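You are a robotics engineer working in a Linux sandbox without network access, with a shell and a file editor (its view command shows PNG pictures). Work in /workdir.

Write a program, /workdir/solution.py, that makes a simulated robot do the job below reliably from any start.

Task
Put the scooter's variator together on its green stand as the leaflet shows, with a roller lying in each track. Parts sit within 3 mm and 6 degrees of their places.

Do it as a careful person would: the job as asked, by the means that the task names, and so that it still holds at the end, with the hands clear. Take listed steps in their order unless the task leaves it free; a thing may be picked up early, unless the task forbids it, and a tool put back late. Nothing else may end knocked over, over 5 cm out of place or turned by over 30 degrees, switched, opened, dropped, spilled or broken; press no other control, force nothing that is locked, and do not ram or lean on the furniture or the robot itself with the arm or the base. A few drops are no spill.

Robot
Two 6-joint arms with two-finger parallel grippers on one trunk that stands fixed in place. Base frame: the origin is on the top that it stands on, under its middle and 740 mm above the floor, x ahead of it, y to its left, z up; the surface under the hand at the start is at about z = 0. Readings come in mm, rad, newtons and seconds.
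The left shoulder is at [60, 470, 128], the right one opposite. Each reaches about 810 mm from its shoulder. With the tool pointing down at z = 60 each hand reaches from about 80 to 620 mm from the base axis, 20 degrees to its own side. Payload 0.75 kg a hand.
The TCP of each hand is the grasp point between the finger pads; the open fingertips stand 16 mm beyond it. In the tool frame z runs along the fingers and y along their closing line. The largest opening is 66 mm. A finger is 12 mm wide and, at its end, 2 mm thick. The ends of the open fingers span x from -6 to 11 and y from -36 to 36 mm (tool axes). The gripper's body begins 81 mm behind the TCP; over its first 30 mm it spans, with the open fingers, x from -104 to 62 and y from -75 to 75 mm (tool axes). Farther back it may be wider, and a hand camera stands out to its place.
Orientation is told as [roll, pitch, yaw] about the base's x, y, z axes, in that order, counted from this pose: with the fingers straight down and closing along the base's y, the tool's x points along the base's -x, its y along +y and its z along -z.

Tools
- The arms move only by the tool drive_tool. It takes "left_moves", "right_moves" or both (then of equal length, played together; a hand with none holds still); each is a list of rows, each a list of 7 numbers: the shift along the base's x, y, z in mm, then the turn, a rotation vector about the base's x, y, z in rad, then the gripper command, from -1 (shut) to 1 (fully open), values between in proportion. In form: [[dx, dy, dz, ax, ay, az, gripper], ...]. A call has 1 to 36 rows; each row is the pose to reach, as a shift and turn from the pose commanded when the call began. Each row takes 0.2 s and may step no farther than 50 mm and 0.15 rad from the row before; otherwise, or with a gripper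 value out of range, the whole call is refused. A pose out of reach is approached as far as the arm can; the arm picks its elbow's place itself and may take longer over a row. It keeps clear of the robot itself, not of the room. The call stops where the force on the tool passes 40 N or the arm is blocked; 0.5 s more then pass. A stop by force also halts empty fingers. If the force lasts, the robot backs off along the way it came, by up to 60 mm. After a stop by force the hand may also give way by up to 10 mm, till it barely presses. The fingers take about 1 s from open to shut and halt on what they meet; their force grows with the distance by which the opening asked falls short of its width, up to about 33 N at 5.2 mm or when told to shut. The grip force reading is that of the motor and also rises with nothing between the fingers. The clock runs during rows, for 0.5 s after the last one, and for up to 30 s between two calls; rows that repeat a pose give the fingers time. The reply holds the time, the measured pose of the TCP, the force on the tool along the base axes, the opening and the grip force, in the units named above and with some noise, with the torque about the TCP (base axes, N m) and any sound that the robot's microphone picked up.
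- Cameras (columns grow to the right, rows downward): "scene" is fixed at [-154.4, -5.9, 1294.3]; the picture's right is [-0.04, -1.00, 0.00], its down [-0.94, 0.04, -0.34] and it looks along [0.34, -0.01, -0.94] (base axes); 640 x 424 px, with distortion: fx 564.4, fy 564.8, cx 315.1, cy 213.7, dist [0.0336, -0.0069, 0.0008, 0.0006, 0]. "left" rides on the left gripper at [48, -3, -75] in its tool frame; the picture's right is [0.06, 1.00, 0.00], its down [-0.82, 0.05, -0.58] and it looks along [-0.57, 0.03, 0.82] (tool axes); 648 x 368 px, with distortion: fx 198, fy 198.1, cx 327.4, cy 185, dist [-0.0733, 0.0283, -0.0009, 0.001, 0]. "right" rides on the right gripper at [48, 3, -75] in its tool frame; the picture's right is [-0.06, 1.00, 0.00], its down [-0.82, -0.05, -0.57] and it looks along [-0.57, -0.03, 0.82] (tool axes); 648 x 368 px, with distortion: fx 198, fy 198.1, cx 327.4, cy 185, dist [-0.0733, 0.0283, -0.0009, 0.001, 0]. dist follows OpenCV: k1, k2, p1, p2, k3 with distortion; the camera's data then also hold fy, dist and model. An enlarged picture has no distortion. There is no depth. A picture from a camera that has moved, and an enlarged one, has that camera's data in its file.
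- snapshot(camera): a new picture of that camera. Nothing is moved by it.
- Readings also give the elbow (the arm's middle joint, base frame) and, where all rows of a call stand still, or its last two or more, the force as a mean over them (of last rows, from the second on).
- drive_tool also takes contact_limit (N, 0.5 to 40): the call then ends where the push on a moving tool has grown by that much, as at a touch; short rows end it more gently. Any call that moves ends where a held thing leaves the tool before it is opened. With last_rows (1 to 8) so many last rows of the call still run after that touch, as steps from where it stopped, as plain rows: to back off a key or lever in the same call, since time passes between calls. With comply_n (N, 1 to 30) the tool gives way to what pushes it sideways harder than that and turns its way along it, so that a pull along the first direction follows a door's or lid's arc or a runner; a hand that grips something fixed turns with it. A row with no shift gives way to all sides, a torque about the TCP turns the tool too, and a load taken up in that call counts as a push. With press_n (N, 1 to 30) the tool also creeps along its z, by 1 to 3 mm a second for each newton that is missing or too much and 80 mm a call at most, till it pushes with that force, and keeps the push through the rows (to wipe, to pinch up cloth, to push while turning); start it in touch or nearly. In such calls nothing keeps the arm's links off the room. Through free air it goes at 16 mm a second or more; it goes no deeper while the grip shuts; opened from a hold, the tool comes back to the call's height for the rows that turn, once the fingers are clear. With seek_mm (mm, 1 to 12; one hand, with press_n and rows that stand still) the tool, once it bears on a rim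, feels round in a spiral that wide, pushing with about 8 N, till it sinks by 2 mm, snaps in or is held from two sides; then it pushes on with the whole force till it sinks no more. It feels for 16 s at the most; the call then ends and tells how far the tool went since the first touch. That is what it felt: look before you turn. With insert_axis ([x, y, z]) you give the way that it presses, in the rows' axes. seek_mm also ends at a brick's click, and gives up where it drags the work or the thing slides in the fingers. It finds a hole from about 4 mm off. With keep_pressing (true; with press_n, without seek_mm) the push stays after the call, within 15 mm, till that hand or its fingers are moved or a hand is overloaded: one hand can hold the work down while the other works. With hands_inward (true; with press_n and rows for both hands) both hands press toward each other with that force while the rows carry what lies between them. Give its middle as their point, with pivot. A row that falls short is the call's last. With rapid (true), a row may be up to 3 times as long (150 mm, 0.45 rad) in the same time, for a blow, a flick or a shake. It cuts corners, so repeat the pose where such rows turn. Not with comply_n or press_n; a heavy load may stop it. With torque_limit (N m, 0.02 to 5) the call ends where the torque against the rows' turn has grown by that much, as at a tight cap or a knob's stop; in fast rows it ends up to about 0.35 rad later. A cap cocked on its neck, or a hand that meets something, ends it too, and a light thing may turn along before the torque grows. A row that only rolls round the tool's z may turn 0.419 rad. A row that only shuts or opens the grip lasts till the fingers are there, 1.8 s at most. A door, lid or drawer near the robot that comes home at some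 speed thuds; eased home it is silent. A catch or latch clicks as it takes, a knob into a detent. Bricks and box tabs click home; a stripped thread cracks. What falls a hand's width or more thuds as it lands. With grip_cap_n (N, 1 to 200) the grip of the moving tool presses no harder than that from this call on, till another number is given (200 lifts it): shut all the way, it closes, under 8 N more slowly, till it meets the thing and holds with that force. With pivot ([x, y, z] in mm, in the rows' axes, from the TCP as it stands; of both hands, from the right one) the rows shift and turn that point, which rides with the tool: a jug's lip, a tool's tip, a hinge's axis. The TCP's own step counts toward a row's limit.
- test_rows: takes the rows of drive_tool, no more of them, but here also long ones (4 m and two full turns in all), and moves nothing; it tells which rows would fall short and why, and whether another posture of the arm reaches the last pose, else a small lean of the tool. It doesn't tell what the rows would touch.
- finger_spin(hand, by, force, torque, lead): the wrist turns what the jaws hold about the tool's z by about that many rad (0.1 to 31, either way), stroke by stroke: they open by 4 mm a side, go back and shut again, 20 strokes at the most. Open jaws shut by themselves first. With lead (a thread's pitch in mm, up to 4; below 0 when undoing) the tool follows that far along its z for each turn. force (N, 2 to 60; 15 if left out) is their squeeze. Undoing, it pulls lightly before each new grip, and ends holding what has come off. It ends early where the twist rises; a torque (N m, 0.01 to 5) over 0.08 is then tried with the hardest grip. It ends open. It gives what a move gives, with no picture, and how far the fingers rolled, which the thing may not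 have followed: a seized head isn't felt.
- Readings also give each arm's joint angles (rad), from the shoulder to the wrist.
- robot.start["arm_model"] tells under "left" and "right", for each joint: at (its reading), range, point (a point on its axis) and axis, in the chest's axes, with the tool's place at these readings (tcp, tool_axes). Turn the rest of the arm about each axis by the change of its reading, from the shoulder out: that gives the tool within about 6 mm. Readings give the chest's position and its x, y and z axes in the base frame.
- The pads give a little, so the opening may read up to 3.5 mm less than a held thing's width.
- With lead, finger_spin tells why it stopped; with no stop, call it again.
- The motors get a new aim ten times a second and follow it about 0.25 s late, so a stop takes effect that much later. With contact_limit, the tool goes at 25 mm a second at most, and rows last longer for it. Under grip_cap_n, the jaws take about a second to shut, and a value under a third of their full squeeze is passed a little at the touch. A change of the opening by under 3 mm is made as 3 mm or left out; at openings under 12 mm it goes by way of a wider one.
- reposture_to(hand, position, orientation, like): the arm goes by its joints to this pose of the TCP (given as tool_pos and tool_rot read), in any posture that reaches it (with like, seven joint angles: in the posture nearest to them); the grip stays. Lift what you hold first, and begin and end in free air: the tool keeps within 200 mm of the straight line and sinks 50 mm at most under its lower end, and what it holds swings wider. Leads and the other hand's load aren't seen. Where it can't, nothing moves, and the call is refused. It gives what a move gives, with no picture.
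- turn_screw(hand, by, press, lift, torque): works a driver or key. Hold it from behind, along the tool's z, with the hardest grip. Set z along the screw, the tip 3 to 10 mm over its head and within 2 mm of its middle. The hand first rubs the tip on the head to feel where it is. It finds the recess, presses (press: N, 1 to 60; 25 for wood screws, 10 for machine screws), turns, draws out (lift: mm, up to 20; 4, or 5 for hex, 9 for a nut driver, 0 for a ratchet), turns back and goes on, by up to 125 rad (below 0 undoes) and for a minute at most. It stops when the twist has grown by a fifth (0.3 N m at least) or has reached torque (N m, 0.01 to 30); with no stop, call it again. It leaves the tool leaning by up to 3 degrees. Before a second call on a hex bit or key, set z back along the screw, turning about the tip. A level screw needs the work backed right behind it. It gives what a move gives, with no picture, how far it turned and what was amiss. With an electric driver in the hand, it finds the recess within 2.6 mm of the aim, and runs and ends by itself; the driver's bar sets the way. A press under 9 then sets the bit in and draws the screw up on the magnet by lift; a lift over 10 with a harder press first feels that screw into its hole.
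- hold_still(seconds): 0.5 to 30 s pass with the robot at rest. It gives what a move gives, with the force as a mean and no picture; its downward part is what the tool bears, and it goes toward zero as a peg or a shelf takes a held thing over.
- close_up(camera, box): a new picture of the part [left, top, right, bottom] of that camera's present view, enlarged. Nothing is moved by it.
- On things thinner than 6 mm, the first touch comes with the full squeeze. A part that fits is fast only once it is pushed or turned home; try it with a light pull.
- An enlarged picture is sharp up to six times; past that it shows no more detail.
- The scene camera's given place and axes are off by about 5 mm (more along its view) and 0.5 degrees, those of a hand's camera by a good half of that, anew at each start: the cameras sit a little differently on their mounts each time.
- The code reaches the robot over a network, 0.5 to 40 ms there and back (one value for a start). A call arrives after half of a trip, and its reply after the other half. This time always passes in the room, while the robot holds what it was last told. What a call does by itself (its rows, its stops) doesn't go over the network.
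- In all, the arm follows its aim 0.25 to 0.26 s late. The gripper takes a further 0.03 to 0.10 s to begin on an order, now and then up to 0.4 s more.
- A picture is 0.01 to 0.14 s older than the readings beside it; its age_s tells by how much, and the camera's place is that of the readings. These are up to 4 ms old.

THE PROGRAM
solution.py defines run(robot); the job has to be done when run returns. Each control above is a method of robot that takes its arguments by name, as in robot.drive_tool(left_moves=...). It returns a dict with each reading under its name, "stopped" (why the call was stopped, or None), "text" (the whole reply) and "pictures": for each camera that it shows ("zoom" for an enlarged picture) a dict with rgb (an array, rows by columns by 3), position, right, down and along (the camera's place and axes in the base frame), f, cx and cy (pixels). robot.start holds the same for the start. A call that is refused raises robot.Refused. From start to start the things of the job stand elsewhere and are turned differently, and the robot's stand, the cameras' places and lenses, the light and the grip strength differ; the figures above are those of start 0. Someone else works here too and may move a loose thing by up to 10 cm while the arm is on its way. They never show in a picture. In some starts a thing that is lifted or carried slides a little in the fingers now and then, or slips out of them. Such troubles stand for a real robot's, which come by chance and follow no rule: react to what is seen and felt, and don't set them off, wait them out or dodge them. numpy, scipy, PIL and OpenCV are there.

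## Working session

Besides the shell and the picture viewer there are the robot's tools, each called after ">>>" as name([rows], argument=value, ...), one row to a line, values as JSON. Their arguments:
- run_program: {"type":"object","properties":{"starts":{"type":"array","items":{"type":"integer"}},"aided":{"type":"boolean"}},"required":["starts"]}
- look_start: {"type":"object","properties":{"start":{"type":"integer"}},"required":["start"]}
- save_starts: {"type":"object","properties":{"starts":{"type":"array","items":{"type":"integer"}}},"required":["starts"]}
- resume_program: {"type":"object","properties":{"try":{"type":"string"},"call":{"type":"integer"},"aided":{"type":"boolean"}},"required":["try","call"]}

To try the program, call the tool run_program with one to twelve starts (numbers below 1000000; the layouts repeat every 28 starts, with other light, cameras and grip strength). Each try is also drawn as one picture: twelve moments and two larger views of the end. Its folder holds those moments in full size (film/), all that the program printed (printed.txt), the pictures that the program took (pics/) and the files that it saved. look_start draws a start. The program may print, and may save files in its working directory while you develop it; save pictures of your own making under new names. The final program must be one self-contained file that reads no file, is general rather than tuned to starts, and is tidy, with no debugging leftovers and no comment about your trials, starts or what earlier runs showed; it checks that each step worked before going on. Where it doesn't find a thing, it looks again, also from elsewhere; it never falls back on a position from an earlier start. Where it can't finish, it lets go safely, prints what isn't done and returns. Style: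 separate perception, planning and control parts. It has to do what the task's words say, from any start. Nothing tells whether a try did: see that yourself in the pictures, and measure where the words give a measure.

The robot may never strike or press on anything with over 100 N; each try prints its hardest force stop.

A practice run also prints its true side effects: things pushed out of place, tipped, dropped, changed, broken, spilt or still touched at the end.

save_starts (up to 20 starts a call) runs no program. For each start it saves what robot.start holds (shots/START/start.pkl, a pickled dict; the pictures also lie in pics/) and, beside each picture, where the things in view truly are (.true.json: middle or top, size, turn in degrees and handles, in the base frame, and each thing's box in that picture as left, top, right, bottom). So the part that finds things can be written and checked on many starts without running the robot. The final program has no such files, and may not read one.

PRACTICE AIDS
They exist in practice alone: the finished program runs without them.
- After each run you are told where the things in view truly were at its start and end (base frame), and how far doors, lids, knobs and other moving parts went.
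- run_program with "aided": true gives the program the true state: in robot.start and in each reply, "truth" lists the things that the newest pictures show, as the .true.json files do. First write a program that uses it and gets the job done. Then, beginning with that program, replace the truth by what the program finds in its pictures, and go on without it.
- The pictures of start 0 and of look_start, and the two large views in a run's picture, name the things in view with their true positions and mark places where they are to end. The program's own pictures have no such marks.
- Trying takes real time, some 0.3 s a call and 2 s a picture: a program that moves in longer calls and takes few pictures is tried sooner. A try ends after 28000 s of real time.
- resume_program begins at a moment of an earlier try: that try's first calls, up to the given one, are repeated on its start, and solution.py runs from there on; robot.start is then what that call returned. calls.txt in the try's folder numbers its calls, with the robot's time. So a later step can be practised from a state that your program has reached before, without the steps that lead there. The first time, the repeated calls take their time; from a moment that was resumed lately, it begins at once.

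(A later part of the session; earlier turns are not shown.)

```bash
cd /workdir && cat src/0_head.py src/a_geometry.py src/b_shapes.py
```

```text
"""Puts a scooter variator together on its stand: boss, six rollers, three slide pieces, ramp plate, collar."""
from collections import namedtuple
from itertools import product

import cv2
import numpy as np
from scipy.spatial import ConvexHull
from scipy.spatial.transform import Rotation
# ----------------------------------------------------------------------------------------------
# Geometry: poses (4 x 4, mm) and triangle meshes
# ----------------------------------------------------------------------------------------------

X, Y, Z = np.eye(3)


def rot(vector):
    return cv2.Rodrigues(np.array(vector, float))[0]


def rot_z(angle):
    return rot(Z * angle)


def rotvec(matrix):
    return Rotation.from_matrix(matrix[:3, :3]).as_rotvec()


def pose(matrix=np.eye(3), point=(0, 0, 0)):
    result = np.eye(4)
    result[:3, :3], result[:3, 3] = matrix, point
    return result


def shift(x=0., y=0., z=0.):
    return pose(point=(x, y, z))


def inv(a):
    return pose(a[:3, :3].T, -a[:3, :3].T @ a[:3, 3])


def apply(a, points):
    return np.asarray(points, float) @ a[:3, :3].T + a[:3, 3]


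def step_pose(step):
    """The pose of a turn (first three numbers) and a shift (last three)."""
    return pose(rot(step[:3]), step[3:6])


def pose_step(a):
    return np.r_[rotvec(a), a[:3, 3]]


def turned(a, matrix):
    """The pose turned about its own origin, by a turn given in the outer axes."""
    return pose(matrix @ a[:3, :3], a[:3, 3])


def levelled(a, point):
    """The upright pose that keeps this pose's heading and the place of one of its points."""
    matrix = rot_z(heading(a[:, 0]))
    return pose(matrix, apply(a, point) - matrix @ point)


def unit(v):
    return v / np.maximum(np.linalg.norm(v, axis=-1, keepdims=True), 1e-12)


def swing(a, b):
    """The shortest turn that takes direction a to direction b."""
    axis = np.cross(a, b)
    return rot(unit(axis) * np.arctan2(np.linalg.norm(axis), np.dot(a, b)))


def angle_between(a, b):
    return np.arctan2(np.linalg.norm(np.cross(a, b)), np.dot(a, b))


def heading(v):
    return np.arctan2(v[1], v[0])


def wrap(angle):
    return (angle + np.pi) % (2 * np.pi) - np.pi


def orthonormal(matrix):
    u, _, vt = np.linalg.svd(matrix)
    return u @ vt


class Mesh:
    """Triangles and the edges between them; `seam` tells edges where solids merge unseen."""

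    def __init__(self, solids, seam=None):
        starts = np.cumsum([0] + [len(v) for v, _ in solids])
        self.vertices = np.vstack([v for v, _ in solids]).astype(float)
        self.faces = np.vstack([f + s for (_, f), s in zip(solids, starts)])
        a, b, c = self.vertices[self.faces].transpose(1, 0, 2)
        self.normals = unit(np.cross(b - a, c - a))
        sides = {}
        for k, (p, q, r) in enumerate(self.faces.tolist()):
            for i, j in ((p, q), (q, r), (r, p)):
                sides.setdefault((min(i, j), max(i, j)), []).append(k)
        shared = {e: f for e, f in sides.items() if len(f) == 2}
        edges, pairs = np.array(list(shared)), np.array(list(shared.values()))
        bend = np.einsum('ij,ij->i', *self.normals[pairs.T])
        keep = bend < 0.9999
        if seam:
            keep &= ~seam(self.vertices[edges].mean(1))
        self.edges, self.pairs, self.sharp = edges[keep], pairs[keep], bend[keep] < 0.94
        self.radius = np.linalg.norm(self.vertices, axis=1).max()


def lathe(profile, n=48, arc=None):
    """Turns an anticlockwise (radius, height) outline about z; arc(radius) may limit the sweep."""
    columns = n + 1 if arc else n
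    vertices, faces = [], []
    for i, (r, z) in enumerate(profile):
        angles = np.linspace(*(arc(r) if arc else (0, 2 * np.pi)), n + 1)[:columns]
        vertices += [[r * np.cos(a), r * np.sin(a), z] for a in angles]
        j = (i + 1) % len(profile)
        for k in range(n):
            m = (k + 1) % columns
            if r > 0:
                faces.append([i * columns + k, i * columns + m, j * columns + m])
            if profile[j][0] > 0:
                faces.append([i * columns + k, j * columns + m, j * columns + k])
    if arc:
        for i in range(1, len(profile) - 1):
            faces += [[0, i * columns, (i + 1) * columns], [n, (i + 1) * columns + n, i * columns + n]]
    return np.array(vertices), np.array(faces)


def tube(outer, inner, length, outer_bevel, inner_bevel):
    h, a, b = length / 2, outer_bevel, inner_bevel
    return lathe([(inner + b, -h), (outer - a, -h), (outer, a - h), (outer, h - a),
                  (outer - a, h), (inner + b, h), (inner, h - b), (inner, b - h)], 40)


def convex(points, turn=0.):
    points = np.array(points, float)
    hull = ConvexHull(points)
    faces = hull.simplices.copy()
    a, b, c = points[faces].transpose(1, 0, 2)
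    flipped = np.einsum('ij,ij->i', np.cross(b - a, c - a), hull.equations[:, :3]) < 0
    faces[flipped] = faces[flipped, ::-1]
    return points @ rot_z(turn).T, faces


def block(xs, ys, zs, bevel=0., turn=0.):
    """A box whose top edges may be bevelled."""
    points = [[x, y, z] for x in xs for y in ys for z in (zs[0], zs[1] - bevel)]
    if bevel:
        points += [[x, y, zs[1]] for x in (xs[0] + bevel, xs[1] - bevel)
                   for y in (ys[0] + bevel, ys[1] - bevel)]
    return convex(points, turn)
# ----------------------------------------------------------------------------------------------
# Shapes of the things. The pulley's frame lies on the table under its shaft, x away from the label.
# ----------------------------------------------------------------------------------------------

BOARD_TOP = 9.2
TRACK_ANGLES = np.radians(np.arange(0, 360, 60))
RIB_ANGLES = np.radians([30, 150, 270])
SHAFT_TOP, RIB_TOP, WEDGE_TOP, TRACK_FLOOR = 84.2, 73.3, 54.2, 45.2
LEAFLET_WIDTH, LEAFLET_SLOPE = 420., 1.75


def pulley_mesh():
    solids = [block((-69.6, 69.6), (-74.6, 74.6), (BOARD_TOP, 19.1)),
              block((-66.6, -55.55), (-35, 35), (18, 19.25)),
              lathe([(20, 28), (51.02, 38.75), (51.02, 42.25), (47, 45.3), (47, 64.65), (46.4, 65.25),
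                     (44.75, 65.25), (43.75, 64.25), (43.75, 37), (20, 37)]),
              lathe([(10.77, 30), (15, 30), (15, 54.25), (14, 55.25), (11.77, 55.25), (10.77, 54.25)], 32),
              lathe([(0, 19), (7, 19), (7, SHAFT_TOP - 1.5), (5.5, SHAFT_TOP), (0, SHAFT_TOP)], 32)]
    for angle in RIB_ANGLES:
        solids.append(block((34, 46), (-2, 2), (53, RIB_TOP), 1.4, angle))
        solids.append(block((24, 28.8), (-3.5, 3.5), (53, 58.25), 1.2, angle))
    for angle in TRACK_ANGLES:
        wedge = [[44.2, 0, 37], [44.2, 0, WEDGE_TOP]]
        for tip, z in ((14.75, 37), (14.75, WEDGE_TOP - 1.2), (17.15, WEDGE_TOP)):
            wedge += [[tip, 0, z]] + [[40.6, s * (40.6 - tip) * np.tan(np.pi / 6), z] for s in (-1, 1)]
        solids.append(convex(wedge, angle + np.pi / 6))
        floor = ((27.1, 36), (27.1, TRACK_FLOOR), (44.2, 53.25), (44.2, 36))
        solids.append(convex([[x, y, z] for y in (-7.36, 7.36) for x, z in floor], angle))
        solids.append(block((11, 27.1), (-7.36, 7.36), (36, TRACK_FLOOR), 0, angle))
    return Mesh(solids)


def slide_mesh():
    """A U that opens along +x, with bevels on top."""
    back = block((-6.05, -1.8), (-5.55, 5.55), (-7.4, 7.4), 1.2)
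    legs = [block((-3.1, 6.05), ys, (-7.4, 7.4), 1.2) for ys in ((-5.55, -2.35), (2.35, 5.55))]

    def seam(p):
        return (np.abs(p[:, 0] + 2.45) < 0.7) & (np.abs(p[:, 1]) > 2) & (p[:, 2] < 6.5)
    return Mesh([back, *legs], seam)


def plate_mesh():
    """The origin lies in the underside; the notches are at the ribs' angles."""
    def sweep(start):
        return lambda r: (start + np.arcsin(6.35 / r), start + 2 * np.pi / 3 - np.arcsin(6.35 / r))

    def seam(p):
        from_notch = np.abs(wrap(3 * (np.arctan2(p[:, 1], p[:, 0]) - RIB_ANGLES[0]))) / 3
        return (np.abs(np.hypot(p[:, 0], p[:, 1]) - 28) < 0.5) & (from_notch > 0.22)
    disc = lathe([(7.3, 0), (28.2, 0), (28.2, 2.45), (11.45, 2.45), (11.45, 10.1), (11.05, 10.5), (7.3, 10.5)])
    wings = [lathe([(27.9, 0), (42.5, 0), (42.5, 2.45), (27.9, 2.45)], 16, sweep(a)) for a in RIB_ANGLES]
    return Mesh([disc, *wings], seam)


def finger_mesh(opening):
    """Both fingers in the hand's frame: the tool's axes, with the origin midway between the tips."""
    def section(side, back):
        return [[x, side * (opening / 2 + y), -back] for x in (-5 - 0.367 * back, 5 + 0.226 * back)
                for y in (-0.14 + 0.103 * back, 1.5 + 0.366 * back)]
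    return Mesh([convex(section(side, 0) + section(side, 60)) for side in (-1, 1)])


PULLEY = pulley_mesh()
MESHES = {'boss': Mesh([tube(10.5, 7.25, 38, 0.8, 0.8)]),
          'roller': Mesh([tube(9, 6.3, 14, 0.7, 0.01), tube(6.3, 3.3, 14, 0.01, 0.01)]),
          'slide': slide_mesh(),
          'plate': plate_mesh(),
          'collar': Mesh([tube(12.5, 7.25, 8, 0.4, 0.8)])}
NEEDED = {'plate': 1, 'roller': 6, 'collar': 1, 'slide': 3, 'boss': 1}
RADII = {'plate': 43, 'roller': 11, 'collar': 13, 'slide': 9, 'boss': 20}
RAILS = Mesh([block((-120, 150), (side * 299, side * 311), (0, 29)) for side in (-1, 1)]
             + [block((x - 7, x + 7), (y - 9, y + 9), (0, BOARD_TOP + 2)) for x in (-75, -10) for y in (135, 195, 255)])

# How each part can lie: its turn, the height of its origin, and the range of yaws that look different.
ON_SIDE = rot(Y * np.pi / 2)
RESTS = {'boss': [(np.eye(3), 19, 1), (ON_SIDE, 10.5, 180)],
         'roller': [(np.eye(3), 7, 1), (ON_SIDE, 9, 180)],
         'collar': [(np.eye(3), 4, 1), (ON_SIDE, 12.5, 180)],
         'plate': [(np.eye(3), 7.8, 120), (np.eye(3), 0, 120)],
         'slide': [(np.eye(3), 7.4, 360), (ON_SIDE, 6.05, 180), (ON_SIDE.T, 6.05, 180), (rot(X * np.pi / 2), 5.55, 360)]}
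UPSIDE_DOWN = pose(rot(X * np.pi))

Part = namedtuple('Part', 'kind pose')

# The leaflet's steps, in order. A part first meets the pulley `entry` mm above its seat.
Seat = namedtuple('Seat', 'kind pose entry')
SEATS = ([Seat('boss', shift(z=44.1), 59.1)]
         + [Seat('roller', pose(rot_z(a)) @ pose(rot(X * np.pi / 2), (24.7, 0, WEDGE_TOP)), 9) for a in TRACK_ANGLES]
         + [Seat('slide', pose(rot_z(a)) @ shift(35.3, 0, 61.6), 19.1) for a in RIB_ANGLES]
         + [Seat('plate', shift(z=63.2), 21), Seat('collar', shift(z=77.7), 10.5)])


def within(points, xs, ys, margin=0.):
    x, y = np.moveaxis(np.asarray(points)[..., :2], -1, 0)
    return (xs[0] - margin < x) & (x < xs[1] + margin) & (ys[0] - margin < y) & (y < ys[1] + margin)


def on_board(points, margin=0.):
    return within(points, (-120, 150), (-310, 310), margin)


class Scene:
    """What is known to be where. All poses are in the frame that the pulley had when it was first seen."""

    def __init__(self):
        self.pulley, self.leaflet, self.loose, self.seated = np.eye(4), None, [], set()

    def seat(self, index):
        return SEATS[index]._replace(pose=self.pulley @ SEATS[index].pose)

    def parts(self):
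        return self.loose + [Part(*self.seat(index)[:2]) for index in self.seated]

    def bodies(self, without=None):
        return [(PULLEY, self.pulley)] + [(MESHES[part.kind], part.pose) for part in self.parts() if part is not without]

    def missing(self):
        return [kind for kind, count in NEEDED.items() if sum(part.kind == kind for part in self.parts()) < count]

    def forget(self, part):
        self.loose = [other for other in self.loose if other is not part]

    def on_stand(self, point, margin=0.):
        return within(apply(inv(self.pulley), point), (-70, 70), (-75, 75), margin)

    def on_leaflet(self, point):
        foot = shift(205) if self.leaflet is None else self.leaflet
        return within(apply(inv(foot), point), (-4, 400), (-LEAFLET_WIDTH / 2, LEAFLET_WIDTH / 2))

    def floors_near(self, point, margin):
        """The heights of the surfaces that lie within `margin` of a point."""
        radius = np.linalg.norm((point - self.pulley[:3, 3])[:2])
        surfaces = {0.: not on_board(point, -margin),
                    BOARD_TOP: on_board(point, margin) and not self.on_stand(point, -margin),
                    19.1: self.on_stand(point, margin) and radius > 50 - margin,
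                    TRACK_FLOOR: radius < 30 + margin, WEDGE_TOP: radius < 45 + margin}
        return [height for height, there in surfaces.items() if there]
```

```bash
cd /workdir && cat src/c_vision.py src/d_finders.py
```

```text
# ----------------------------------------------------------------------------------------------
# Perception: fitting a known shape to the edges in a picture
# ----------------------------------------------------------------------------------------------

class View:
    """A picture with its lens, the camera's `pose`, and the `covers` (camera frame) that hide things."""

    def __init__(self, picture):
        self.rgb = np.asarray(picture['rgb'])
        self.f = np.array([picture['f'], picture.get('fy', picture['f'])], float)
        self.centre = np.array([picture['cx'], picture['cy']], float)
        self.dist = np.array(picture.get('dist', np.zeros(5)), float)
        axes = np.array([picture[k] for k in ('right', 'down', 'along')]).T
        self.pose = pose(orthonormal(axes), picture['position'])
        self.size = np.array(self.rgb.shape[1::-1])
        self.smooth = cv2.GaussianBlur(np.sqrt(self.rgb.astype(np.float32) + 8) * 16, (0, 0), 0.8)
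        self.maps, self.covers = {}, []

    def project(self, points):
        points = np.asarray(points, float)
        x, y = np.moveaxis(points[..., :2] / np.maximum(points[..., 2:], 1e-3), -1, 0)
        k1, k2, p1, p2, _ = self.dist
        r2 = x * x + y * y
        gain = 1 + k1 * r2 + k2 * r2 * r2
        return np.stack([x * gain + 2 * p1 * x * y + p2 * (r2 + 2 * x * x),
                         y * gain + p1 * (r2 + 2 * y * y) + 2 * p2 * x * y], -1) * self.f + self.centre

    def rays(self, pixels):
        matrix = np.array([[self.f[0], 0, self.centre[0]], [0, self.f[1], self.centre[1]], [0, 0, 1]])
        flat = cv2.undistortPoints(np.array(pixels, float).reshape(-1, 1, 2), matrix, self.dist)[:, 0]
        return unit(np.c_[flat, np.ones(len(flat))])

    def pixels_of(self, points):
        return self.project(apply(inv(self.pose), points))

    def points_at(self, pixels, height):
        """Where the rays through these pixels meet a level plane."""
        rays = self.rays(pixels) @ self.pose[:3, :3].T
        return self.pose[:3, 3] + rays * ((height - self.pose[2, 3]) / np.minimum(rays[:, 2], -1e-3))[:, None]

    def inside(self, pixels, margin=3):
        return np.all((pixels >= margin) & (pixels <= self.size - 1 - margin), axis=-1)

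    def sample(self, pixels, image=None):
        grid = np.asarray(pixels, np.float32)
        flat = grid.reshape(len(grid), -1, 2)
        image = self.smooth if image is None else image
        values = cv2.remap(image, flat, None, cv2.INTER_LINEAR, borderMode=cv2.BORDER_REPLICATE)
        return values.reshape(grid.shape[:-1] + image.shape[2:])

    def direction_maps(self, step):
        """How clearly an edge of each of eight directions runs near each cell of a coarser grid."""
        if step not in self.maps:
            dx, dy = (cv2.Sobel(self.smooth, cv2.CV_32F, *d) / 8 for d in ((1, 0), (0, 1)))
            xx, yy, xy = (dx * dx).sum(2), (dy * dy).sum(2), (dx * dy).sum(2)
            strength = np.clip((np.sqrt(xx + yy) - 1.2) / 5, 0, 1)
            norm = np.hypot(xx - yy, 2 * xy) + 1e-6
            self.maps[step] = []
            for angle in np.arange(8) * np.pi / 4:
                agreement = np.maximum(((xx - yy) * np.cos(angle) + 2 * xy * np.sin(angle)) / norm, 0) ** 2
                spread = cv2.dilate((strength * agreement).astype(np.float32), np.ones((step | 1,) * 2, np.uint8))
                self.maps[step].append(cv2.GaussianBlur(spread, (0, 0), step / 2)[::step, ::step])
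        return self.maps[step]


def hidden(points, bodies, slack=0.35):
    """Which points (camera frame) lie behind any of the (mesh, pose) bodies."""
    result = np.zeros(len(points), bool)
    distance = np.linalg.norm(points, axis=1)
    rays = points / distance[:, None]
    for mesh, place in bodies:
        along = rays @ place[:3, 3]
        near = np.nonzero(~result & (place[:3, 3] @ place[:3, 3] - along ** 2 < mesh.radius ** 2))[0]
        if not len(near):
            continue
        a, b, c = apply(place, mesh.vertices)[mesh.faces].transpose(1, 0, 2)
        normals = mesh.normals @ place[:3, :3].T
        offset = np.einsum('ij,ij->i', normals, a)
        a, b, c, normals, offset = (v[offset < 0] for v in (a, b, c, normals, offset))
        within = np.ones((len(near), len(a)), bool)
        for p, q in ((a, b), (b, c), (c, a)):
            within &= rays[near].astype(np.float32) @ unit(np.cross(p, q)).T.astype(np.float32) <= 1e-6
        i, j = np.nonzero(within)
        i = near[i]
        depth = offset[j] / np.minimum(np.einsum('ij,ij->i', rays[i], normals[j]), -1e-9)
        result[i[(depth > 0) & (depth < distance[i] - slack)]] = True
    return result


def edge_samples(view, mesh, place, covers=(), count=400, outline_only=False):
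    """Points on the mesh's visible edges and the edges' directions there, in the mesh's frame."""
    vertices = apply(place, mesh.vertices)
    facing = np.einsum('ij,ij->i', mesh.normals @ place[:3, :3].T, vertices[mesh.faces[:, 0]]) < 0
    first, second = facing[mesh.pairs.T]
    wanted = (first != second) | (mesh.sharp & first & (not outline_only))
    edges = mesh.edges[wanted & np.all(vertices[mesh.edges, 2] > 5, axis=1)]
    lengths = np.linalg.norm(np.diff(unit(vertices[edges]), axis=1)[:, 0], axis=1) * view.f[0]
    total = np.cumsum(lengths)
    if not len(total):
        return np.zeros((0, 3)), np.zeros((0, 3))
    marks = np.arange(1, total[-1], max(2., total[-1] / (3 * count)))
    k = np.searchsorted(total, marks)
    a, b = mesh.vertices[edges[k].T]
    points = b + (a - b) * ((total[k] - marks) / np.maximum(lengths[k], 1e-9))[:, None]
    seen = apply(place, points)
    keep = np.nonzero(view.inside(view.project(seen)))[0]
    keep = keep[~hidden(seen[keep], [*covers, (mesh, place)])]
    return points[keep], unit(b - a)[keep]


def image_normals(view, place, points, tangents):
    pixels = view.project(apply(place, points))
    along = unit(view.project(apply(place, points + 0.05 * tangents)) - pixels)
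    return pixels, along[:, ::-1] * [1, -1]


def nearest_edges(view, pixels, normals, reach, full=8.):
    """For each sample the offset along its normal to the likeliest edge, and that edge's weight."""
    line = pixels[:, None] + np.arange(-reach - 2, reach + 3)[:, None] * normals[:, None]
    along = (normals[:, ::-1] * [1, -1])[:, None]
    colours = sum(view.sample(line + t * along) for t in (-2, 0, 2)) / 3
    change = np.linalg.norm(colours[:, 2:] - colours[:, :-2], axis=2) / 2
    left, middle, right = change[:, :-2], change[:, 1:-1], change[:, 2:]
    peak = (middle > left) & (middle >= right) & (middle > 1.6)
    fraction = 0.5 * (left - right) / np.minimum(left - 2 * middle + right, -1e-6)
    offsets = np.arange(-reach, reach + 1) + np.clip(fraction, -0.5, 0.5)
    weights = np.minimum(middle * peak / full, 1)
    best = np.arange(len(pixels)), np.argmax(weights * np.exp(-2 * (offsets / reach) ** 2), axis=1)
    return offsets[best], weights[best]


def search_shift(view, mesh, place, radius, covers=(), step=3, centre=(0, 0, 0), samples=None):
    """Swings the pose about the camera, by up to `radius` pixels, to where its edges fit best."""
    points, tangents = samples or edge_samples(view, mesh, place, covers, 120)
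    if len(points) < 12:
        return place, 0.
    pixels, normals = image_normals(view, place, points, tangents)
    maps, n = view.direction_maps(step), int(radius // step)
    bins = np.round(np.arctan2(normals[:, 1], normals[:, 0]) * 8 / np.pi).astype(int) % 8
    total = np.zeros((2 * n + 1, 2 * n + 1), np.float32)
    height, width = maps[0].shape
    for (x, y), b in zip(np.round(pixels / step).astype(int).tolist(), bins):
        x0, x1, y0, y1 = max(x - n, 0), min(x + n + 1, width), max(y - n, 0), min(y + n + 1, height)
        if x0 < x1 and y0 < y1:
            total[y0 - y + n:y1 - y + n, x0 - x + n:x1 - x + n] += maps[b][y0:y1, x0:x1]
    y, x = np.unravel_index(total.argmax(), total.shape)
    middle = apply(place, centre)
    aim = view.rays([view.project(middle) + np.array([x - n, y - n]) * step])[0]
    return pose(swing(middle, aim)) @ place, float(total.max()) / len(points)


Fit = namedtuple('Fit', 'pose score count')


def fit_shape(view, mesh, place, spread, covers=(), reaches=(8, 6, 5, 4, 3, 3), expected=None,
              count=400, outline_only=False):
    """Refines a pose (camera frame) on the picture's edges.

    `spread` is the covariance of the step (turn, shift; own frame) from the `expected` pose.
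    The score is the share of the shape's visible edges that the picture confirms.
    """
    expected = place if expected is None else expected
    prior = np.linalg.inv(spread)
    full = 20. if outline_only else 8.
    for k, reach in enumerate(reaches):
        if k % 3 == 0:
            points, tangents = edge_samples(view, mesh, place, covers, count, outline_only)
            if len(points) < 12:
                return Fit(place, 0., len(points))
        pixels, normals = image_normals(view, place, points, tangents)
        offsets, weights = nearest_edges(view, pixels, normals, reach, full)
        slope = np.stack([np.sum((view.project(apply(place, points + 1e-3 * e)) - pixels) * normals, 1)
                          for e in np.eye(3)], 1) / 1e-3
        jacobian = np.c_[np.cross(points, slope), slope]
        pull = prior @ pose_step(inv(expected) @ place)
        step = np.zeros(6)
        for _ in range(3):
            weighted = jacobian.T * weights / (1 + ((offsets - jacobian @ step) / (0.3 * reach)) ** 2)
            step = np.linalg.solve(weighted @ jacobian + prior, weighted @ offsets - pull)
        place = place @ step_pose(step)
    agreement = np.exp(-0.5 * ((offsets - jacobian @ step) / 0.8) ** 2)
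    return Fit(place, float(np.mean(np.minimum(2.5 * weights, 1) * agreement)), len(points))


def spread_of(turn_degrees, shift_mm, axes=np.eye(3)):
    """A covariance for `fit_shape` from deviations along the given axes (columns, own frame)."""
    sigma = np.r_[np.radians(turn_degrees) * np.ones(3), shift_mm * np.ones(3)]
    both = np.kron(np.eye(2), axes)
    return both @ np.diag(sigma ** 2) @ both.T
# ----------------------------------------------------------------------------------------------
# Perception: finding the fingers, the pulley and the parts. Poses are in the frame of `view.pose`.
# ----------------------------------------------------------------------------------------------

def match(view, mesh, place, spread, search=0., others=(), centre=(0, 0, 0), **options):
    """Fits a shape that is expected at `place`, first looking for it up to `search` mm around."""
    to_camera = inv(view.pose)
    covers = view.covers + [(shape, to_camera @ at) for shape, at in others]
    start = expected = to_camera @ place
    if search:
        radius = search * view.f[0] / max(apply(expected, centre)[2], 20)
        start, _ = search_shift(view, mesh, expected, radius, covers, centre=centre)
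        start = pose(expected[:3, :3], apply(start, centre) - expected[:3, :3] @ centre)
    fit = fit_shape(view, mesh, start, spread, covers, expected=expected, **options)
    return fit._replace(pose=view.pose @ fit.pose)


def find_fingers(view, expected, width):
    """The hand's pose in the camera's frame, from the outline of the open fingers."""
    mesh = finger_mesh(width)
    fits = []
    for depth in np.arange(-9, 10, 3):
        start = shift(z=depth) @ expected
        samples = edge_samples(view, mesh, start, count=100, outline_only=True)
        start, _ = search_shift(view, mesh, start, 0.1 * view.f[0], samples=samples)
        fits.append(fit_shape(view, mesh, pose(expected[:3, :3], start[:3, 3]), spread_of(0.3, 5), expected=expected,
                              reaches=(16, 12, 8, 6, 4, 4, 3, 3, 3), outline_only=True))
    return max(fits, key=lambda fit: fit.score)


def find_stand(view):
    """The middle of the greenest patch of the stand's size on the work top."""
    cell = 4.
    xs, ys = np.meshgrid(np.arange(120, 480, cell), np.arange(-400, 400, cell), indexing='ij')
    grid = np.stack([xs, ys, np.full_like(xs, 19)], -1)
    pixels = view.pixels_of(grid)
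    red, green, blue = np.moveaxis(np.log(view.sample(pixels)), -1, 0)
    greenness = np.clip(green - (red + blue) / 2, 0, 0.25) * view.inside(pixels)
    radius = np.hypot(*np.mgrid[-20:21, -20:21]) * cell
    ring = (((radius > 50) & (radius < 75)) - 1.5 * (radius < 35)).astype(np.float32)
    response = cv2.filter2D(greenness.astype(np.float32), -1, ring, borderType=cv2.BORDER_CONSTANT)
    return grid[np.unravel_index(response.argmax(), response.shape)] * [1, 1, 0]


def find_pulley(view, place, turns=(0,)):
    """The pulley's pose, looked for round a rough place and at each of these turns."""
    centre, to_camera = np.array([0, 0, 50.]), inv(view.pose)
    radius = 35 * view.f[0] / apply(to_camera @ place, centre)[2]
    found = sorted((search_shift(view, PULLEY, to_camera @ place @ pose(rot_z(turn)), radius, view.covers, 5, centre)
                    for turn in turns), key=lambda pair: -pair[1])
    fits = [fit_shape(view, PULLEY, start, spread_of(6, 20), view.covers, (14, 10, 8, 6, 5, 4, 3, 3, 3))
            for start, _ in found[:5]]
    best = max(fits, key=lambda fit: fit.score)
    return best._replace(pose=view.pose @ best.pose)


def is_pulley(fit):
    return fit.score > 0.45 and fit.count > 120


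def find_leaflet(view):
    """The pose of the middle of the leaflet's foot, from the step in brightness along its rim; None if unclear."""
    half, up = LEAFLET_WIDTH / 2, unit(np.array([1, 0, LEAFLET_SLOPE]))
    rim = [(Y * y, up, -X) for y in np.linspace(-half + 8, half - 8, 24)]
    rim += [(Y * half * side + up * s, -side * Y, side * Y) for side in (-1, 1) for s in np.linspace(8, 150, 10)]
    probes = np.array([[point + 4 * inward, point + 4 * outward] for point, inward, outward in rim])
    shifts = np.array(list(product(range(150, 240, 3), range(-100, 101, 3), [0])))
    whiteness, best = np.log(view.rgb[..., 2] + np.float32(8)), (3., None)
    for turn in np.radians(np.arange(-8, 8.1, 1.6)):
        pixels = view.pixels_of(probes @ rot_z(turn).T + shifts[:, None, None])
        values = view.sample(pixels, whiteness)
        scores = np.sum(np.clip(values[..., 0] - values[..., 1], -0.6, 0.6) * view.inside(pixels).all(-1), axis=1)
        if scores.max() > best[0]:
            best = scores.max(), pose(rot_z(turn), shifts[scores.argmax()])
    return best[1]


def likeness(kind, colours):
    """How much each colour stands out in the way that this kind of part does."""
    red, green, blue = np.moveaxis(np.log(colours + np.float32(8)), -1, 0)
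    if kind in ('slide', 'plate'):
        return -(red + green) / 2
    return {'roller': red - green, 'collar': green - blue, 'boss': 1.5 * blue - 0.5 * red}[kind]


def find_spots(view, kind, middle, radius, least=0.12):
    """Places round a point where a small patch has the colour of this kind of part, the clearest first."""
    cell, length, blur, height = {'plate': (4, 29, 4, 20), 'boss': (1, 51, 4, 30)}.get(kind, (1, 35, 3, 14))
    steps = np.arange(-radius, radius + 1, cell)
    grid = np.stack(np.meshgrid(middle[0] + steps, middle[1] + steps, [height], indexing='ij'), -1)[:, :, 0]
    pixels = view.pixels_of(grid)
    colours = cv2.GaussianBlur(view.rgb.astype(np.float32), (0, 0), 0.7)
    value = likeness(kind, view.sample(pixels, colours))
    value[~view.inside(pixels)] = np.median(likeness(kind, colours))
    background = np.full_like(value, -np.inf)
    for angle in np.arange(12) * np.pi / 12:
        ends = [np.round(length // 2 * (1 + s * np.array([np.cos(angle), np.sin(angle)]))).astype(int) for s in (-1, 1)]
        line = cv2.line(np.zeros((length, length), np.uint8), *(end.tolist() for end in ends), 1)
        background = np.maximum(background, cv2.morphologyEx(value, cv2.MORPH_OPEN, line))
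    response = cv2.GaussianBlur(value - background, (0, 0), blur)
    peaks = (response >= cv2.dilate(response, np.ones((21, 21), np.uint8))) & (response > least)
    spots = grid[peaks][np.argsort(-response[peaks])]
    return spots[~hidden(apply(inv(view.pose), spots), view.covers)]


def colour_fit(view, kind, place, covers):
    """How well the part's colour fills its shape and ends at its outline, up to 1; 0 if it is not that part's."""
    mesh, seen = MESHES[kind], inv(view.pose) @ place
    distance, steps = np.linalg.norm(seen[:3, 3]), np.linspace(-1, 1, 35) * (mesh.radius + 4)
    grid = np.stack(np.meshgrid(steps, steps, [distance]), -1).reshape(-1, 3) @ swing(Z, seen[:3, 3]).T
    pixels = view.project(grid)
    on = hidden(3 * grid, [(mesh, seen)])
    near, around = (cv2.dilate(on.reshape(35, 35).astype(np.uint8), np.ones((n, n), np.uint8)).ravel() for n in (3, 7))
    framed = view.inside(pixels) & ~hidden(grid, view.covers)
    if framed[on].mean() < 0.8:
        return 0.
    shown = framed & ~hidden(grid * (1 - 5 / distance), covers)
    if shown[on].mean() < (0.7 if kind == 'boss' else 0.25):
        return 0.
    on, off = on & shown, (around > near) & framed
    red, green, blue = np.log(view.sample(pixels, view.rgb) + 8.).T
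    if kind == 'boss':
        return 0.8 * (np.percentile(blue[on], 93) > np.median(blue[off]) and np.percentile((red - blue)[on], 10) < 0.3)
    orange = np.mean((red - green > 0.9 * (green - blue))[on]) > 0.25
    if kind in ('roller', 'collar') and orange != (kind == 'roller'):
        return 0.
    value = red - blue if kind in ('roller', 'collar') else -(red + green) / 2
    inner, outer = np.median(value[on]), np.median(value[off])
    level = (inner + outer) / 2
    return float(np.mean(value[on] > level) - np.mean(value[off] > level)) if inner - outer > 0.17 else 0.


def recognise(view, kind, spot, scene, known=None):
    """The part of this kind that rests near a spot (or still has about its `known` pose), or None."""
    mesh, others, to_camera, eye = MESHES[kind], scene.bodies(), inv(view.pose), view.pose[:3, 3]
    covers = view.covers + [(shape, to_camera @ at) for shape, at in others]
    scale = view.f[0] / np.linalg.norm(spot - eye)
    radius = {'roller': 9, 'slide': 9, 'collar': 14}.get(kind, 22) * scale
    reaches = [max(round(mm * scale), 3) for mm in (2.5, 2, 1.5, 1.2, 0.9, 0.6, 0.4, 0, 0)]

    def at_height(point, height):
        return eye + (point - eye) * (height - eye[2]) / (point[2] - eye[2])

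    def located(place):
        found, quality = search_shift(view, mesh, to_camera @ place, radius, covers, max(round(scale), 3))
        return quality, pose(place[:3, :3], at_height((view.pose @ found)[:3, 3], place[2, 3]))

    def refined(place, tilt=1., sink=0.6):
        spread = spread_of([tilt, tilt, 15], [8, 8, sink], place[:3, :3].T)
        return match(view, mesh, place, spread, others=others, reaches=reaches)

    def bevel_evidence(fit):
        expected_up = Z if known is None else known[:3, 2]
        return (fit.score - 0.4) * fit.count * (1 + 0.1 * fit.pose[:3, 2] @ (Z + expected_up))
    guesses = []
    for (matrix, lift, span), floor in product(RESTS[kind], scene.floors_near(spot, 25)):
        for yaw in np.radians(np.arange(0, span, {'slide': 20, 'roller': 15}.get(kind, 10))):
            quality, place = located(pose(rot_z(yaw) @ matrix, at_height(spot, floor + lift)))
            if floor in scene.floors_near(place[:3, 3], 7):
                guesses.append((quality, place))
    guesses = sorted(guesses, key=lambda guess: -guess[0])[:20 if kind == 'slide' else 8]
    fits = [refined(place) for _, place in guesses + ([] if known is None else [located(known)])]
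    rated = []
    for fit in sorted(fits, key=lambda fit: (0.35 - fit.score) * np.sqrt(fit.count))[:4]:
        if kind == 'slide':
            fit = max(fit, refined(fit.pose @ UPSIDE_DOWN), key=bevel_evidence)
        leaning = refined(fit.pose, 8, 2) if fit.score > 0.3 else fit
        fit = leaning if leaning.score > fit.score + 0.06 else fit
        colour = colour_fit(view, kind, fit.pose, covers) if fit.score > 0.45 else 0
        rated.append(((fit.score - 0.35) * np.sqrt(fit.count) * colour, colour, fit))
    _, colour, fit = max(rated, key=lambda entry: entry[0], default=(0, 0, None))
    return Part(kind, fit.pose) if is_part(colour, fit) else None


def is_part(colour, fit):
    return colour > 0.5 and fit.score + 0.5 * colour > 0.95


def find_held(view, kind, hand, expected):
    """The pose in the hand of a part that the fingers hold about as expected, or None."""
    axes = expected[:3, :3].T
    starts = [turned(expected, rot(Y * turn)) for turn in ((0,) if kind == 'roller' else (0, -0.15, 0.15))]
    fits = [match(view, MESHES[kind], hand @ start, spread_of([1.5, 6, 3], [3, 0.6, 1.5], axes), search,
                  reaches=(14, 10, 8, 6, 5, 4, 3, 3, 3)) for start in starts for search in (0, 6)]
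    best = max(fits, key=lambda fit: fit.score * np.sqrt(fit.count))
    return inv(hand) @ best.pose if best.score > 0.4 else None


def find_seated(view, seat, others):
    """The pose of a part that lies in this seat, or None."""
    spread = spread_of(2, [2, 2, 1.5], seat.pose[:3, :3].T)
    fit = max((match(view, MESHES[seat.kind], seat.pose, spread, search, others) for search in (0, 3)),
              key=lambda fit: fit.score)
    error = inv(seat.pose) @ fit.pose
    keyed = seat.kind in ('slide', 'plate')
    turn = np.linalg.norm(rotvec(error)) if keyed else angle_between(error[:3, 2], Z)
    fits = fit.score > 0.4 and np.linalg.norm(error[:3, 3]) < 2.5 and turn < np.radians(5.5)
    return fit.pose if fits else None
```

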